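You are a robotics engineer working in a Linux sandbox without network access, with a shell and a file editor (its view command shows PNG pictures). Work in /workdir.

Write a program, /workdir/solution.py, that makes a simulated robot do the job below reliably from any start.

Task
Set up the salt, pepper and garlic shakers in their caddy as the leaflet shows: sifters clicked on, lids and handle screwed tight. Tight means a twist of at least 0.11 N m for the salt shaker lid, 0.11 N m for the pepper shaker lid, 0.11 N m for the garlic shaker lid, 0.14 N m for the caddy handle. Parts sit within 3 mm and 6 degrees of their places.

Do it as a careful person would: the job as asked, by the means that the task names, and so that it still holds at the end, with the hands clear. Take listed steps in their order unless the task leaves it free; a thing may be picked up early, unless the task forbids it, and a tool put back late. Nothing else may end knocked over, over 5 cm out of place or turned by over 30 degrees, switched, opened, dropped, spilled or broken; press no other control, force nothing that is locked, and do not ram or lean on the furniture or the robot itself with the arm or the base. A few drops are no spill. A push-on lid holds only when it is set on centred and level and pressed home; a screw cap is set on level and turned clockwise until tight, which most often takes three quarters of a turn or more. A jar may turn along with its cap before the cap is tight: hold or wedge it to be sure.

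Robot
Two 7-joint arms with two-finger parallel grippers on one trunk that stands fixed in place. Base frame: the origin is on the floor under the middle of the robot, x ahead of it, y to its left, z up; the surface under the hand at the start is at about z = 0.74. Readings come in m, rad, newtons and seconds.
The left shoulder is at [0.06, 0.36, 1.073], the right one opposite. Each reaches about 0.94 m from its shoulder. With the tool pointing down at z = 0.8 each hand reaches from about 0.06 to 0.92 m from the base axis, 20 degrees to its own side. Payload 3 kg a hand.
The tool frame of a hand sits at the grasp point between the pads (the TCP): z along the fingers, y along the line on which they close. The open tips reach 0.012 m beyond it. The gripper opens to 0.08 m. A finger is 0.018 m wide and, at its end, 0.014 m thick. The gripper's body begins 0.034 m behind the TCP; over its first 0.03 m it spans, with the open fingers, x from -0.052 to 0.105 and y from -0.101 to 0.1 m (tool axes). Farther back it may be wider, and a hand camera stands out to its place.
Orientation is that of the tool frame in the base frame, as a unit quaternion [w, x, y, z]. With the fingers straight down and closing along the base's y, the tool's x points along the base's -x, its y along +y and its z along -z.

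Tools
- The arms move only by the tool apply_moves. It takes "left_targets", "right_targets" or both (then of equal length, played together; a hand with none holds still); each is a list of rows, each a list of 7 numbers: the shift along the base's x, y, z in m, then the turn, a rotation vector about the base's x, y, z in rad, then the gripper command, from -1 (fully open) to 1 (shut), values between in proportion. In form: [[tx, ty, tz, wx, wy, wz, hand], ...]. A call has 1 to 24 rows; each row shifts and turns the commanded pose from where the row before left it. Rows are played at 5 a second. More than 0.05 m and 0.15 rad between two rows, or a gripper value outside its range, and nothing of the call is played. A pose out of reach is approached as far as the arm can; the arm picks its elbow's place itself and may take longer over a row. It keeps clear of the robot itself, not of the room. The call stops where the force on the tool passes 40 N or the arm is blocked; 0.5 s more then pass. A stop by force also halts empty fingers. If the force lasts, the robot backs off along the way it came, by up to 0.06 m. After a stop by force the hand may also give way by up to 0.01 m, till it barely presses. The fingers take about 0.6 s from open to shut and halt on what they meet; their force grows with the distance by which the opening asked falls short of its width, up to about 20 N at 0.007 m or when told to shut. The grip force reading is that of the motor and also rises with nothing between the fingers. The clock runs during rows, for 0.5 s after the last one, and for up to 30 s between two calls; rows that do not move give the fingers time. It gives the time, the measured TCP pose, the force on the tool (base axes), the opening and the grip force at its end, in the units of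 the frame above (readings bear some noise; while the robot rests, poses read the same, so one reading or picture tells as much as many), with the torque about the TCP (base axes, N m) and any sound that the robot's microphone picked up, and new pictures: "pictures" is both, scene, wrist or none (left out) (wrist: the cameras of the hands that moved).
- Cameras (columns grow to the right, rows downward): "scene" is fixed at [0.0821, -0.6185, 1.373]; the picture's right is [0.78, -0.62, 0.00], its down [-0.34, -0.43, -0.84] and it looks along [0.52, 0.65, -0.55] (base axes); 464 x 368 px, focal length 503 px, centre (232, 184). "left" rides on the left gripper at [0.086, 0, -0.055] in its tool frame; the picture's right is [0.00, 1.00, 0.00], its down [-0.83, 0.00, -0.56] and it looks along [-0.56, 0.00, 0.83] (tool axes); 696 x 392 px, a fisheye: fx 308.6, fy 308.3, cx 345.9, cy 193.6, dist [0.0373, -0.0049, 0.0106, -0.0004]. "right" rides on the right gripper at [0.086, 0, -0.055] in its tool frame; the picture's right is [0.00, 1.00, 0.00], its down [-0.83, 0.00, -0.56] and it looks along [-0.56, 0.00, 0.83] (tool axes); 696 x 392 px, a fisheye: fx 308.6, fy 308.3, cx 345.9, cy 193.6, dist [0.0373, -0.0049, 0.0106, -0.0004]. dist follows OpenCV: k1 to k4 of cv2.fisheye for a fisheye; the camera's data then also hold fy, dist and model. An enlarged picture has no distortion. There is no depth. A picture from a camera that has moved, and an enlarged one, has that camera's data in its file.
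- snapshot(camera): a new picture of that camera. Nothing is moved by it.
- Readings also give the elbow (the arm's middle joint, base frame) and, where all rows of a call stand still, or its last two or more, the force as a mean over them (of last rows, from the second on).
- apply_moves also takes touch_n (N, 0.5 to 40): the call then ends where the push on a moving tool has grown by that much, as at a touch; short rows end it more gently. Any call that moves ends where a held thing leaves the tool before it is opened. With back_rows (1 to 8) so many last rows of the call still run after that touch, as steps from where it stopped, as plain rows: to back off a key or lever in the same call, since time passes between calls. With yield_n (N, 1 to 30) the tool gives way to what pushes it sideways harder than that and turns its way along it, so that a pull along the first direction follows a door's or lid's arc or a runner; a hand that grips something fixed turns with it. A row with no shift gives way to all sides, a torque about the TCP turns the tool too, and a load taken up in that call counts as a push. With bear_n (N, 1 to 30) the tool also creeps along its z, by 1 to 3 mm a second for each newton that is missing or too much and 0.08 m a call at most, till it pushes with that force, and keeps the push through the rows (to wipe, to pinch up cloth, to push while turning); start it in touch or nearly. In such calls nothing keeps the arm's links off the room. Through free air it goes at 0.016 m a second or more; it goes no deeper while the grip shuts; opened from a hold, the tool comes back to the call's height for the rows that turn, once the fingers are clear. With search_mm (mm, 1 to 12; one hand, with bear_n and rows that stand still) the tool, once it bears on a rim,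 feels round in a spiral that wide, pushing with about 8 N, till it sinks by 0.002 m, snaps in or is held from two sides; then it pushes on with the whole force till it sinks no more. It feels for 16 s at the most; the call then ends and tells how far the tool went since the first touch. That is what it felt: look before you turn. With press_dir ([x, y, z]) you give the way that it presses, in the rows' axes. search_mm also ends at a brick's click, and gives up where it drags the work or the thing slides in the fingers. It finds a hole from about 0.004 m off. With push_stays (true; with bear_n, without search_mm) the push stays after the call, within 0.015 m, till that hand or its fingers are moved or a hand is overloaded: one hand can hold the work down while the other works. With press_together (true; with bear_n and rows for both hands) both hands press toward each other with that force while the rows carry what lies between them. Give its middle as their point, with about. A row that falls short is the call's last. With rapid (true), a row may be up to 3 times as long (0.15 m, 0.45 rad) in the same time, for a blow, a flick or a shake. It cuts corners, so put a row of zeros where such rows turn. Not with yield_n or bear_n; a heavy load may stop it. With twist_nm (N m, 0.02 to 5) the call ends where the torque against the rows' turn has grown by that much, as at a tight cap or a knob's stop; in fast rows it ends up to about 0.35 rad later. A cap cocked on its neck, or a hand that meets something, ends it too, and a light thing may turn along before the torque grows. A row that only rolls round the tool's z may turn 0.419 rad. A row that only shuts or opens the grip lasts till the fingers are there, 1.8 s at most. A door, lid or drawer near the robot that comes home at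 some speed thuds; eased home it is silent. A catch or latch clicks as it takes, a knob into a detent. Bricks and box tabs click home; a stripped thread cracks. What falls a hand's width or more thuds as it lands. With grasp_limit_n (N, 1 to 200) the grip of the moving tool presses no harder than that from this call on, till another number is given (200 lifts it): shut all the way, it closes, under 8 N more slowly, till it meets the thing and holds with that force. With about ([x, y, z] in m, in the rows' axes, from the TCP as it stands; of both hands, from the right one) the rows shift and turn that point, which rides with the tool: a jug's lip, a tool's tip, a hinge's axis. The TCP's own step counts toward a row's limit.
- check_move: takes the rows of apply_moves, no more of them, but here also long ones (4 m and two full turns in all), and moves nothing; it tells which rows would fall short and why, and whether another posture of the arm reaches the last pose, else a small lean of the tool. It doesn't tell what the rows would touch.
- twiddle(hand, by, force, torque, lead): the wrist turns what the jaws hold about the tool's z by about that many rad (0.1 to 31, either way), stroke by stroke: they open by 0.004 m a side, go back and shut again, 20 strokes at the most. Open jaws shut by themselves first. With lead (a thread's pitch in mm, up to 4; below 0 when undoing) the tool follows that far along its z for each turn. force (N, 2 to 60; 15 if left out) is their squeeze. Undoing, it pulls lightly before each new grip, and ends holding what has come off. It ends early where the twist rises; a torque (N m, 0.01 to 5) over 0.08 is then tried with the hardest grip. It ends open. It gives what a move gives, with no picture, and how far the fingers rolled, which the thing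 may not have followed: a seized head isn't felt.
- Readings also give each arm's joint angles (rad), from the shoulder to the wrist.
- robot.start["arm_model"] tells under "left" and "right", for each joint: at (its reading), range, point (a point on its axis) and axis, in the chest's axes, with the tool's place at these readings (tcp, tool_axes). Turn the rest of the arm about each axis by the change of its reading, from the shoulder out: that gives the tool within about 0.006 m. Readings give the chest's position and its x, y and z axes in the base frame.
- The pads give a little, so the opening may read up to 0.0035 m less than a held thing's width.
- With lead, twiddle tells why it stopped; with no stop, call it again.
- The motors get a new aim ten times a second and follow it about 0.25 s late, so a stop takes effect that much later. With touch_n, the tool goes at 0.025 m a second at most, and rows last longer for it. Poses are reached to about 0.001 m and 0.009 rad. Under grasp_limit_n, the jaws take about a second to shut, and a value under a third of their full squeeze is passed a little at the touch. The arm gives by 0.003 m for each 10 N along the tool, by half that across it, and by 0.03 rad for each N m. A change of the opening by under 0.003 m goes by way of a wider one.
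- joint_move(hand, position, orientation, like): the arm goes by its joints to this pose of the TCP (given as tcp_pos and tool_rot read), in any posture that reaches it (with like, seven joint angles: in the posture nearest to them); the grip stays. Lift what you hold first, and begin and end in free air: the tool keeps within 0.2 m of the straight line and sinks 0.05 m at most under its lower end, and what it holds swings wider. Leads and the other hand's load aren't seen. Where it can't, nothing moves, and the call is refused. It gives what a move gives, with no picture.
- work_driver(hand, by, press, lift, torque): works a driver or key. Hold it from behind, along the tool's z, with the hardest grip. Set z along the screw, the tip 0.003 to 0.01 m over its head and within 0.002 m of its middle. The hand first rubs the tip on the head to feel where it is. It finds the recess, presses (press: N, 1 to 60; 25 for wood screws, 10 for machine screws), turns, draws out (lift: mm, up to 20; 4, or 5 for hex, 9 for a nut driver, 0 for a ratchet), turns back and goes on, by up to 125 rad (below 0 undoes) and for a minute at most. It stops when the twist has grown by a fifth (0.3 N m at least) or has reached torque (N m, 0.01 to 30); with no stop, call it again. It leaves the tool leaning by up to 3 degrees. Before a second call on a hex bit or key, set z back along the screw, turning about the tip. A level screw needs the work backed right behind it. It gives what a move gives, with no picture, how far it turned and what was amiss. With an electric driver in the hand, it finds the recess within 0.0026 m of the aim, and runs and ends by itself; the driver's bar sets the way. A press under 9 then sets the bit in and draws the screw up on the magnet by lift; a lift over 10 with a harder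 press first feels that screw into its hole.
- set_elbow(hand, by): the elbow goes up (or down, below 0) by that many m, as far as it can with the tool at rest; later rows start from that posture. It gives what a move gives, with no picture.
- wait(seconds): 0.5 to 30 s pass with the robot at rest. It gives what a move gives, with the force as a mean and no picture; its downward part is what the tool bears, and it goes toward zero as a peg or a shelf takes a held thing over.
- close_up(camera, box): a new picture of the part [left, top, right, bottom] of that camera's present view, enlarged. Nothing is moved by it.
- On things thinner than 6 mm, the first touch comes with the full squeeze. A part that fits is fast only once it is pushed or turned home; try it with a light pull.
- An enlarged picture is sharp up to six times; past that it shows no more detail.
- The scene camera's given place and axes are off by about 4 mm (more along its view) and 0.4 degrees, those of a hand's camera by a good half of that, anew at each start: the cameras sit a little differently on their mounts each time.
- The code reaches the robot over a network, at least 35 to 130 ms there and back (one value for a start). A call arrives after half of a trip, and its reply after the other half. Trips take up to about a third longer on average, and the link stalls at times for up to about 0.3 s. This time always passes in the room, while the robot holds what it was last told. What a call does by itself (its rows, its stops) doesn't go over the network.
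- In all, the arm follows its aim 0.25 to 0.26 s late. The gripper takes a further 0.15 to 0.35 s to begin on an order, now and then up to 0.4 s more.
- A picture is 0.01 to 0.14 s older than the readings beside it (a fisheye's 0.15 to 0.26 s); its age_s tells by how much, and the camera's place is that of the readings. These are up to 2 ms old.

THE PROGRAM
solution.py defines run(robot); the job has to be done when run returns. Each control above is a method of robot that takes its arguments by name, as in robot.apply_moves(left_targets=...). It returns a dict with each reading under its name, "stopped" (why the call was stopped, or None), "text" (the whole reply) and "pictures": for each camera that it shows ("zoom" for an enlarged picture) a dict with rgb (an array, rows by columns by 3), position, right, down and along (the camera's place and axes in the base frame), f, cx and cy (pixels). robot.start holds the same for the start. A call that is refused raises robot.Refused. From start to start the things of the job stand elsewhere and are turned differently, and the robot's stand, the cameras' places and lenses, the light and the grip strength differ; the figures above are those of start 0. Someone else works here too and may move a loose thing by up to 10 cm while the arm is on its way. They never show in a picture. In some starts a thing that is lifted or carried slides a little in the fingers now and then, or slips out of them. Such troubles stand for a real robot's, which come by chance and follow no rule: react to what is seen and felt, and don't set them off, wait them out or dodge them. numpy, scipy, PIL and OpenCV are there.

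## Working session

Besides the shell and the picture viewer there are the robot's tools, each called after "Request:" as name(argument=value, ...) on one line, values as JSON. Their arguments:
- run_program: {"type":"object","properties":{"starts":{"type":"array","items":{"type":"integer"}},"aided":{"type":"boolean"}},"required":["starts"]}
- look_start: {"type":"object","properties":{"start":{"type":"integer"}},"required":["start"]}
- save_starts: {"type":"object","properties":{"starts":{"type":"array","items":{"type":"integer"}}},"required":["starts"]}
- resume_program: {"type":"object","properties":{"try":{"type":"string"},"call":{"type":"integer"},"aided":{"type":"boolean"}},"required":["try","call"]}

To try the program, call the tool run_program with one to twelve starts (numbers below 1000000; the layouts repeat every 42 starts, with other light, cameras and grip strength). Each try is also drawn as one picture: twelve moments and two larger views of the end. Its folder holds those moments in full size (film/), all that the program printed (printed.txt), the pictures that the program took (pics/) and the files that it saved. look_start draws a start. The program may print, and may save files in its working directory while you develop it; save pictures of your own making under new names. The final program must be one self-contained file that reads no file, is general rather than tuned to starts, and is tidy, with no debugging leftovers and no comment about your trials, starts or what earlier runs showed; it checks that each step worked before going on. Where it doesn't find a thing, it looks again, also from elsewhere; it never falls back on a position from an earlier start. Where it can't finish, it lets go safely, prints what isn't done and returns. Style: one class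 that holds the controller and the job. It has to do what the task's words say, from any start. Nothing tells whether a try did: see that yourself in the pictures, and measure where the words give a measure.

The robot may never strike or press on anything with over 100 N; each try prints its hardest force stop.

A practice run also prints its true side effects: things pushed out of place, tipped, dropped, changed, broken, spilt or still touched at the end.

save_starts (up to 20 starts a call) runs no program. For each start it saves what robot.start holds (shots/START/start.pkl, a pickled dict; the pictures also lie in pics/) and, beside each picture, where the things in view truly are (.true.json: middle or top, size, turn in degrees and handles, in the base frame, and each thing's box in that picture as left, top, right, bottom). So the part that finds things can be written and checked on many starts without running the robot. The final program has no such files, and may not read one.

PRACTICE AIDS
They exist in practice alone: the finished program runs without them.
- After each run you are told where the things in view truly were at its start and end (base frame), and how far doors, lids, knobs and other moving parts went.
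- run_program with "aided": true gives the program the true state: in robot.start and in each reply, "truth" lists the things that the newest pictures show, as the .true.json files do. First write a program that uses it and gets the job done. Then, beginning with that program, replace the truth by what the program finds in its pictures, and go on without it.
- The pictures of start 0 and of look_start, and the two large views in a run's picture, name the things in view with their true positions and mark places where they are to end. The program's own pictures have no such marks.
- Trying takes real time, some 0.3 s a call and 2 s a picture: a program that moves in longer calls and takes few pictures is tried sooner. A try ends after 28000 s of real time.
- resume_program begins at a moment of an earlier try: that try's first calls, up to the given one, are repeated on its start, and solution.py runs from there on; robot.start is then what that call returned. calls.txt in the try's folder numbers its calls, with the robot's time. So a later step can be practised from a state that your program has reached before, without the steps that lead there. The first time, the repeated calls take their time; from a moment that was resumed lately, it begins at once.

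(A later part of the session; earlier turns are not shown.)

```bash
cd /workdir && sed -n 441,880p src/p5_job.py
```

```text
        """The cost and the tool pose for putting a part down at the best of goals, with this grasp."""
        options = [(extra + self.cost(hand, [pose @ grasp], self.jaws(part), room), pose @ grasp)
                   for extra, room, poses in goals for pose in poses]
        return min(options, key=first, default=(np.inf, None))

    def seat_goals(self, part):
        seat = self.seat(part)
        return [(0, self.room(part, seat[:3, 3]), spins(part.kind, seat))]

    def free_spots(self, part, radius):
        """A few places on the bare table, far from other things and near the caddy."""
        spots = box(np.arange(380, 760, 20), np.arange(-460, 461, 20), [TABLE / MM])
        bare = cv2.distanceTransform((self.cloth <= TABLE).astype('u1'), cv2.DIST_L2, 3) * CELL
        free = np.minimum(gaps(solids(self.slabs + self.around(part)), spots + UP * 0.004).min(1),
                          bare[tuple(cells(spots).T)])
        merit = free.clip(0, 0.1) - 0.1 * np.linalg.norm(spots - self.caddy.pose[:3, 3], axis=1)
        chosen = []
        for k in np.argsort(-merit):
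            if free[k] > radius and all(np.linalg.norm(spots[k] - spot) > 0.09 for spot in chosen):
                chosen.append(spots[k])
        return chosen[:5]

    def standing_goals(self, part):
        return [(0, self.room(part, spot), spins('lid', frame(position=spot))[::3])
                for spot in self.free_spots(part, 0.045)]

    def lying_goals(self, part):
        """Places to lay a part down at, each with the cost of the grasp that would stand it up there."""
        goals = []
        lying = frame(turn([0, np.pi / 2, 0]))
        for spot in self.free_spots(part, HEIGHT[part.kind] / 2 + 0.015):
            room = self.room(part, spot)
            room.hiding = self.hiding(part)
            for heading in np.arange(8) * np.pi / 4:
                pose = frame(turn(UP * heading)) @ lying
                pose = resting(part.kind, through(pose, UP * HEIGHT[part.kind] / 2, spot))
                extra = min(self.grasp_cost(hand, part, option, grasps(part.kind, -0.8)[0][0], room)
                            for hand in SIDE for option in spins('jar', pose))
                goals += [(extra, room, spins('jar', pose))] * bool(extra < 8)
        return goals

    def turning_goals(self, part):
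        return [(0, self.room(part, MEETING), spins('lid', tool(MEETING)))]

    def plan(self, part, aside=False):
        """The best hand and grasp for a loose part, and the route: the method that gives its goals."""
        part.pose = squared(part.kind, part.pose)
        room = self.room(part, middle(part.kind, part.pose))
        room.hiding = self.hiding(part)
        leans = sorted(np.radians(np.arange(-172.5, 181, 7.5)), key=abs)
        askew = lambda lean, weight: (0.5 + weight * min(lean ** 2, 1)) * (lean != 0)
        routes, seating = [], 0
        if not aside:
            seats = self.seat_goals(part)
            seating = min(askew(lean, 14) + self.best_release(hand, part, grasps(part.kind, lean)[0][0], seats)[0]
                          for lean in leans[:7] for hand in SIDE)
            routes.append((0, 14, self.seat_goals))
        routes.append((seating + 2.5, 1, self.standing_goals))
        if abs(part.pose[2, 2]) < 0.7:
            routes.append((seating + 7, 1, self.lying_goals))
        if part.pose[2, 2] < -0.7:
            routes = [(0, 1, self.turning_goals)]

        @cache
        def picks(hand, lean):
            options = [sorted(((extra + self.grasp_cost(hand, part, part.pose, spin @ grasp, room), spin @ grasp)
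                               for spin in spins(part.kind, np.eye(4))), key=first)
                       for grasp, extra in grasps(part.kind, lean)]
            return [option[0] for option in options]

        best = SimpleNamespace(cost=70, hand=None)
        for detour, weight, route in routes:
            goals = route(part) if detour < best.cost else []
            for lean, hand in product(leans if goals else [], SIDE):
                bias = detour + askew(lean, weight)
                for cost, grasp in picks(hand, lean) if bias < best.cost else []:
                    if bias + cost < best.cost:
                        cost += bias + self.best_release(hand, part, grasp, goals)[0]
                        if cost < best.cost:
                            best = SimpleNamespace(cost=cost, hand=hand, grasp=grasp, route=route)
        return best

    def in_the_way(self, part, cost):
        """The loose part, if there is one, without which this one would cost far less to take to its seat."""
        ends = np.array([middle(part.kind, part.pose), self.seat(part)[:3, 3]])
        gains = [(6, None)]
        for other in self.parts[1:]:
            if other is part or other.mounted or other.lost:
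                continue
            if np.linalg.norm(ends - middle(other.kind, other.pose), axis=1).min() < 0.16:
                pose, other.pose = other.pose, None
                gain = cost - self.plan(part).cost
                other.pose = pose
                gains.append((gain - self.plan(other, aside=True).cost if gain > 6 else 0, other))
        return max(gains, key=first)[1]

    def soon_barred(self):
        """A far part, if there is one, that would be much harder to take with the shakers in the caddy."""
        jars = self.stages[0]
        poses = [jar.pose for jar in jars]
        for part in self.parts[4:]:
            if part.lost or min(stretch(hand, tool(part.pose[:3, 3])) for hand in SIDE) < REACH:
                continue
            now = self.plan(part, aside=True).cost
            for jar in jars:
                jar.pose = moved(self.seat(jar), UP * 0.011)
            later = self.plan(part, aside=True).cost
            for jar, pose in zip(jars, poses):
                jar.pose = pose
            if later > now + 3:
                return part
        return None

    def plan_fastening(self, part, pose):
        """The best hand and grasp for a part on its seat: upright, or leaning if it is too far for that."""
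        room = self.room(part, middle(part.kind, part.pose))
        for lean in np.radians([0, 12, 17, 22, 27, 32]):
            sweep = np.array([-0.5, 0, 0.5]) * STROKE if lean and part.kind in THREAD else [0]
            swept = [pose @ frame(turn(UP * angle)) for angle in sweep]
            options = [(max(self.cost(hand, [at @ grasp], self.jaws(part), room) for at in swept), hand, grasp)
                       for hand, grasp in product(SIDE, grasps_round(part.kind, lean))]
            cost, hand, grasp = min(options, key=first)
            if cost < 30:
                return hand, grasp
        raise RuntimeError(f'the {part.name} is out of reach')

    # ------------------------------------------------------------ steps

    def approach(self, part, plan, aside):
        """Brings the best hand just above a loose part and measures it. Returns the plan as it is then."""
        views = []
        for _ in range(5):
            hand = plan.hand
            if hand is None:
                part.lost = True
                raise RuntimeError(f'there is no way to grasp the {part.name}')
            self.grip[hand] = self.jaws(part)
            self.come_over(hand, backed(part.pose @ plan.grasp, 0.07))
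            before = middle(part.kind, part.pose)
            self.glance(hand)
            views.append(self.close_view(hand, part))
            self.inspect(hand, part, views[-1:])
            if np.linalg.norm(middle(part.kind, part.pose) - before) > 0.005:
                del views[:-1]
            elif views[1:]:
                self.inspect(hand, part, views)
            plan = self.plan(part, aside)
            if plan.hand != hand:
                continue
            tcp = part.pose @ plan.grasp
            over = raised(backed(tcp, 0.07), self.tcp(hand)[2, 3])
            if within(self.tcp(hand), over, 0.025, 0.28):
                self.go(hand, over, backed(tcp, 0.07), rest=2)
                views.append(self.close_view(hand, part))
                self.inspect(hand, part, views)
                if within(part.pose @ plan.grasp, tcp, 0.005, 0.1):
                    return plan
                plan = self.plan(part, aside)
        raise RuntimeError(f'the {part.name} looks different from each side')

    def grasp(self, hand, part, grasp):
        tcp, room = part.pose @ grasp, self.room(part, middle(part.kind, part.pose))
        self.grip[hand] = min(self.jaws(part) + np.array([0, -0.004, 0.004]),
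                              key=lambda opening: self.crowding(hand, [tcp], opening, room))
        self.reach_for(hand, part, tcp)
        self.set_grip(hand, SHUT)
        tcp = self.tcp(hand)
        if not 0.012 < self.opening(hand) < WIDTH[part.kind] + 0.003:
            self.shunned.append((hand, tcp))
            raise RuntimeError(f'the fingers did not close on the {part.name}')
        taken = np.linalg.inv(tcp) @ part.pose
        taken = taken @ frame(turn(UP * wrap(4 * np.arctan2(taken[1, 1], taken[1, 0])) / 4))
        self.held = SimpleNamespace(hand=hand, part=part, taken=taken, pose=taken, width=self.opening(hand),
                                    origin=self.held.origin if self.held else part.pose)

    def turn_over(self):
        """Passes a part that is held by its bottom to the other hand, which takes it by its top."""
        giver, part = self.held.hand, self.held.part
        taker = OTHER[giver]
        self.come_over(giver, tool(MEETING))
        self.go(giver, FACING[giver], rest=2)
        self.measure_held()
        grasp = min(grasps_round(part.kind, 0), key=lambda option: differ(part.pose @ option, FACING[taker])[1])
        self.grip[taker] = OPEN
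        self.go(taker, backed(part.pose @ grasp, 0.15), backed(part.pose @ grasp, 0.07))
        self.grasp(taker, part, grasp)
        self.set_grip(giver, OPEN)
        for hand in (giver, taker):
            self.go(hand, backed(self.tcp(hand), 0.12), own_side(hand, *READY))

    def reach_for(self, hand, part, tcp):
        """Slides the open fingers along a part until they are at tcp."""
        for way in ([backed(tcp, 0.06), backed(tcp, 0.008)], [tcp]):
            stopped = self.move({hand: way}, touch_n=5)
            if stopped and differ(self.tcp(hand), tcp)[0] > 0.003:
                self.shunned.append((hand, tcp))
                raise RuntimeError(f'the fingers met something beside the {part.name}')

    def put(self, route):
        """Takes the held part to the best of its goals and lets it go there."""
        hand, part = self.held.hand, self.held.part
        seating = route == self.seat_goals
        release = None
        for _ in range(8):
            if release is None:
                cost, release = self.best_release(hand, part, np.linalg.inv(self.held.pose), route(part))
                if cost > 30:
                    raise RuntimeError(f'there is no room to put the {part.name} down')
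                goal = release @ self.held.pose
                self.come_over(hand, release)
            self.glance(hand)
            seen = self.measure_held()
            if not seen and route != self.lying_goals:
                self.shunned.append((hand, release))
                raise RuntimeError(f'the {part.name} cannot be made out in the fingers')
            if seating:
                self.measure(hand, part.base)
                goal = self.seat(part) if part.kind in PROFILE else spun_like(part.kind, self.seat(part), goal)
            if part.kind in PROFILE:
                goal = spun_like(part.kind, goal, release @ self.held.pose)
            corrected = goal @ np.linalg.inv(self.held.pose)
            if not within(corrected, release, 0.012, 0.2):
                release = None
            elif self.lower(hand, part, corrected, OVERLAP[part.kind] * seating) or not seen:
                self.let_go()
                return
            elif seating:
                self.go(hand, raised(self.tcp(hand), self.cruising(hand, corrected)), rest=2)
            else:
                self.shunned.append((hand, release))
                release = None
        raise RuntimeError(f'the {part.name} does not go into its place')

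    def lower(self, hand, part, release, overlap):
        """Lowers the held part, and again a little aside if it meets a rim. Tells whether it came all the way."""
        short = lambda: self.tcp(hand)[2, 3] - release[2, 3]
        self.go(hand, raised(release, self.tcp(hand)[2, 3]))
        for aside in (0, *ring(5)[[0, 2, 4, 1, 3]] * 1.2 * MM):
            above = lambda height: moved(release, aside + UP * height)
            if not self.move({hand: [above(overlap + 0.005)]}, touch_n=4):
                self.move({hand: [above(overlap + 0.003), above(-0.004)]}, step=0.003, touch_n=3.5)
            if short() < overlap - 0.001 and not self.snapped and (short() > 0.003 or part.kind == 'sifter'):
                self.move({hand: [above(-0.004)]}, step=0.003, touch_n=10 if part.kind == 'sifter' else 6)
            if short() < 0.003 or self.snapped:
                return True
            if not overlap or abs(short() - overlap) > 0.004:
                break
            self.go(hand, moved(self.tcp(hand), UP * 0.005))
        return False

    def let_go(self):
        """Opens the fingers as far as there is room, so that nothing clings to them, and rises."""
        hand, part = self.held.hand, self.held.part
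        tcp, room = self.tcp(hand), self.room(part, middle(part.kind, part.pose))
        self.held = None
        self.set_grip(hand, min(np.arange(self.jaws(part), OPEN + MM, 0.004).clip(0, OPEN),
                                key=lambda opening: self.crowding(hand, [tcp], opening, room) - 250 * opening))
        self.rise(hand)

    def rise(self, hand):
        tcp = self.tcp(hand)
        self.move({hand: [raised(moved(tcp, UP * 0.055), self.cruising(hand, tcp))]}, step=0.025, rest=2)

    def check_seated(self, hand, part):
        """Looks at a part that has been put on its base, and notes whether it sits there."""
        self.measure(hand, *[part.base] * (part.base is not self.caddy), part)
        self.note_seated(part)

    def carry(self, part):
        """Takes a loose part to its seat or to a better place to grasp it at, or first moves another."""
        plan = self.plan(part)
        other = self.soon_barred() if part.kind == 'jar' else None
        if not other and plan.cost > 14:
            other = self.in_the_way(part, plan.cost)
        if other:
            part, plan = other, self.plan(other, aside=True)
        plan = self.approach(part, plan, bool(other))
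        self.note_seated(part)
        if part.mounted:
            self.rise(plan.hand)
            return
        self.grasp(plan.hand, part, plan.grasp)
        self.go(plan.hand, moved(self.tcp(plan.hand), UP * 0.03), step=0.015)
        if plan.route == self.turning_goals:
            self.turn_over()
            plan.route = self.standing_goals
        self.put(plan.route)
        if plan.route == self.seat_goals:
            self.check_seated(plan.hand, part)

    def fasten(self, part):
        """Clicks a sifter on, or screws a lid or the handle tight, once it sits on its base."""
        travel = THREAD[part.kind].travel if part.kind in THREAD else 0
        sunk = UP * np.clip(self.misfit(part)[1], -travel, 0)
        hand, grasp = self.plan_fastening(part, moved(self.seat(part), sunk))
        like = self.seat(part)
        tcp = lambda: moved(spun_like(part.kind, self.seat(part), like), sunk) @ grasp
        self.grip[hand] = self.jaws(part) if travel else 0.01
        self.come_over(hand, backed(tcp(), 0.06))
        self.glance(hand)
        self.measure(hand, part.base)
        if travel:
            self.reach_for(hand, part, tcp())
            tight = self.twiddle(hand, part) if leaning(tcp()) < 0.1 else self.stroke(hand, part, tcp())
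        else:
            self.press(hand, moved(tcp(), UP * (HEIGHT[part.kind] - 0.002)))
        self.rise(hand)
        part.pose = moved(self.seat(part), UP * -travel / 2)
        self.check_seated(hand, part)
        home = self.misfit(part)[1] < 0.001 - 0.7 * travel
        part.fast = part.mounted and ((tight and home) if travel else (self.snapped or home))

    def press(self, hand, tcp):
        """Pushes down with the fingertips, which are to meet a sifter's top at tcp."""
        self.go(hand, raised(tcp, self.tcp(hand)[2, 3]), moved(tcp, UP * 0.01))
        self.move({hand: [moved(tcp, UP * -0.008)]}, touch_n=12)
        if not self.snapped:
            self.move({hand: [moved(self.tcp(hand), UP * -0.005)]}, touch_n=12)

    def twiddle(self, hand, part):
        """Turns a thread with the upright hand. Tells whether it has become tight."""
        thread = THREAD[part.kind]
        for _ in range(3):
            reply = self.note(self.robot.twiddle(hand=hand, by=12, force=15, torque=thread.torque, lead=thread.lead))
            if reply['stopped']:
                break
        self.grip[hand] = self.opening(hand)
        return 'torque asked for' in (reply['stopped'] or '')

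    def stroke(self, hand, part, tcp):
        """Turns a thread with a leaning hand, which swings about the part's axis. Tells whether it has become tight."""
        thread = THREAD[part.kind]
        sink = UP * -thread.lead * MM / (2 * np.pi)
        at = lambda angle: turned(tcp, -UP * (angle - STROKE / 2), tcp[:3, 3])
        angle, halts = STROKE / 2, 0
        for _ in range(30):
            self.go(hand, *[at(a) for a in np.linspace(angle, 0, 9)[1:]])
            self.set_grip(hand, SHUT, thread.squeeze)
            way = [moved(at(a), sink * a) for a in np.linspace(0, STROKE, 17)[1:]]
            stopped = self.move({hand: way}, twist_nm=thread.torque)
            angle = differ(self.tcp(hand), at(0))[1]
            self.set_grip(hand, self.jaws(part) + 0.004)
            halts = halts + 1 if stopped and (angle < 0.4 or not halts) else 0
            if halts == 2:
                return True
            tcp = moved(tcp, sink * angle)
        return False

    def look_down_on(self, part):
        """Brings the nearer hand's camera to bear on a part's place. Returns that hand."""
        x, y, _ = middle(part.kind, part.pose)
        hand = 'left' if y > 0 else 'right'
        self.grip[hand] = OPEN
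        self.come_over(hand, tool((np.clip(x - 0.04, 0.35, 0.72), y, TABLE + 0.24)))
        return hand

    def look_for(self, part):
        """Looks for a part about its last place, then on its seat, and then from all round."""
        part.searches += 1
        if part.pose is not None and part.searches % 2:
            self.glance(self.look_down_on(part))
        if part.lost and part.base:
            part.pose = self.seat(part)
            with suppress(RuntimeError):
                hand = self.look_down_on(part)
                self.inspect(hand, part, [self.close_view(hand, part)])
        for lookouts in LOOKOUTS[::1 if part.searches < 4 else -1]:
            if part.lost:
                self.survey(lookouts)
        if part.lost:
            raise RuntimeError(f'the {part.name} is nowhere to be seen')

    def put_back(self):
        """Stands the held part on the table, or else lowers it where it was taken from."""
        try:
            self.rise(self.held.hand)
            self.put(self.standing_goals)
        except RuntimeError:
            if self.held:
                hand, part = self.held.hand, self.held.part
                origin = frame(self.tcp(hand)[:3, :3], middle(part.kind, self.held.origin))
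                self.move({hand: self.way_to(hand, origin)})
                self.move({hand: [moved(origin, UP * -0.005)]}, step=0.003, touch_n=3)
                self.let_go()
                part.lost = True

    def withdraw(self):
        """After a setback: puts down what is held and takes the hands up."""
        while self.held:
            with suppress(RuntimeError):
                self.put_back()
        for hand in SIDE:
            tcp = self.tcp(hand)
            if self.grip[hand] == SHUT:
                self.set_grip(hand, min(self.opening(hand) + 0.012, OPEN))
            if tcp[2, 3] < self.cruising(hand, tcp) - 0.005:
                self.move({hand: [backed(tcp, 0.04)]}, step=0.02)
                self.rise(hand)

    def pending(self):
        """The parts that are not yet fast, in the leaflet's order. Of a kind, the one for a far pocket is first."""
        order = -1 if self.caddy.pose is not None and self.caddy.pose[0, 0] > 0.5 else 1
        return [part for stage in self.stages for part in stage[::order] if not part.fast]

    def advance(self, part):
        """Takes the next step with a part."""
        self.snapped = False
        for thing in self.parts:
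            if thing.lost and (thing is self.caddy or thing is part or thing.searches < 2):
                self.look_for(thing)
        if not part.mounted:
            self.note_seated(part)
        if not part.fast:
            (self.fasten if part.mounted else self.carry)(part)

    def run(self):
        self.survey(LOOKOUTS[0])
        trouble = None
        while self.pending() and self.pending()[0].tries < 14:
            part = self.pending()[0]
            part.tries += 1
            try:
                self.advance(part)
            except (RuntimeError, self.robot.Refused) as setback:
                trouble = setback
                self.withdraw()
        for hand in SIDE:
            self.park(hand)
        if self.pending():
            print(f"Not done: {', '.join(part.name for part in self.pending())}. Last setback: {trouble}.")
        else:
            print('The shakers are in the caddy, the sifters are on, and the lids and the handle are tight.')


def run(robot):
    Job(robot).run()
```

```bash
cd /workdir; ls v | head -50; cat build.sh
```

```text
a.png
b.png
c.png
sc0.png
sc1.png
sc2.png
sc3.png
#!/bin/bash
# build.sh [final | extra files...]
cd /workdir
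if [ "$1" = final ]; then cat src/p*.py > solution.py; else cat src/p*.py dev/trace.py "$@" > solution.py; fi
python -c "import ast;ast.parse(open('solution.py').read())" && wc -l solution.py
```

View /workdir/runs/036_start205/film.png

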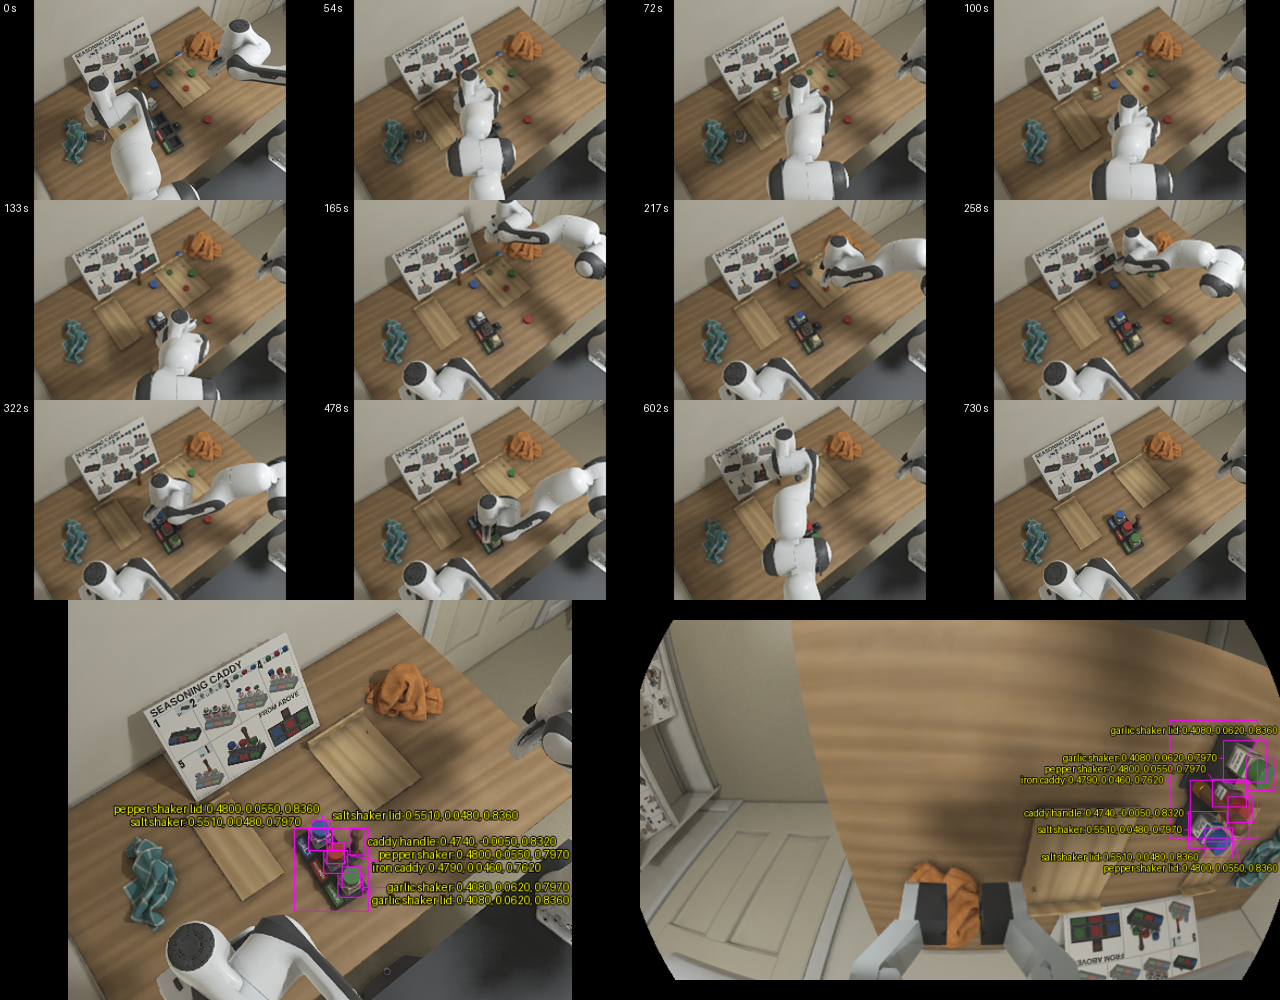

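```bash
cd /workdir && ./build.sh final && md5sum solution.py && grep -nE "open\(|truth|pickle|import " solution.py && cp -r src /tmp/src_036
```

```text
1775 solution.py
4f8c2d608eab42ca9d64e0813ada3c60  solution.py
7:from contextlib import suppress
8:from functools import cache
9:from itertools import product
10:from operator import itemgetter
11:from types import SimpleNamespace
13:import cv2
14:import numpy as np
15:from scipy.spatial import ConvexHull
16:from scipy.spatial.transform import Rotation
```

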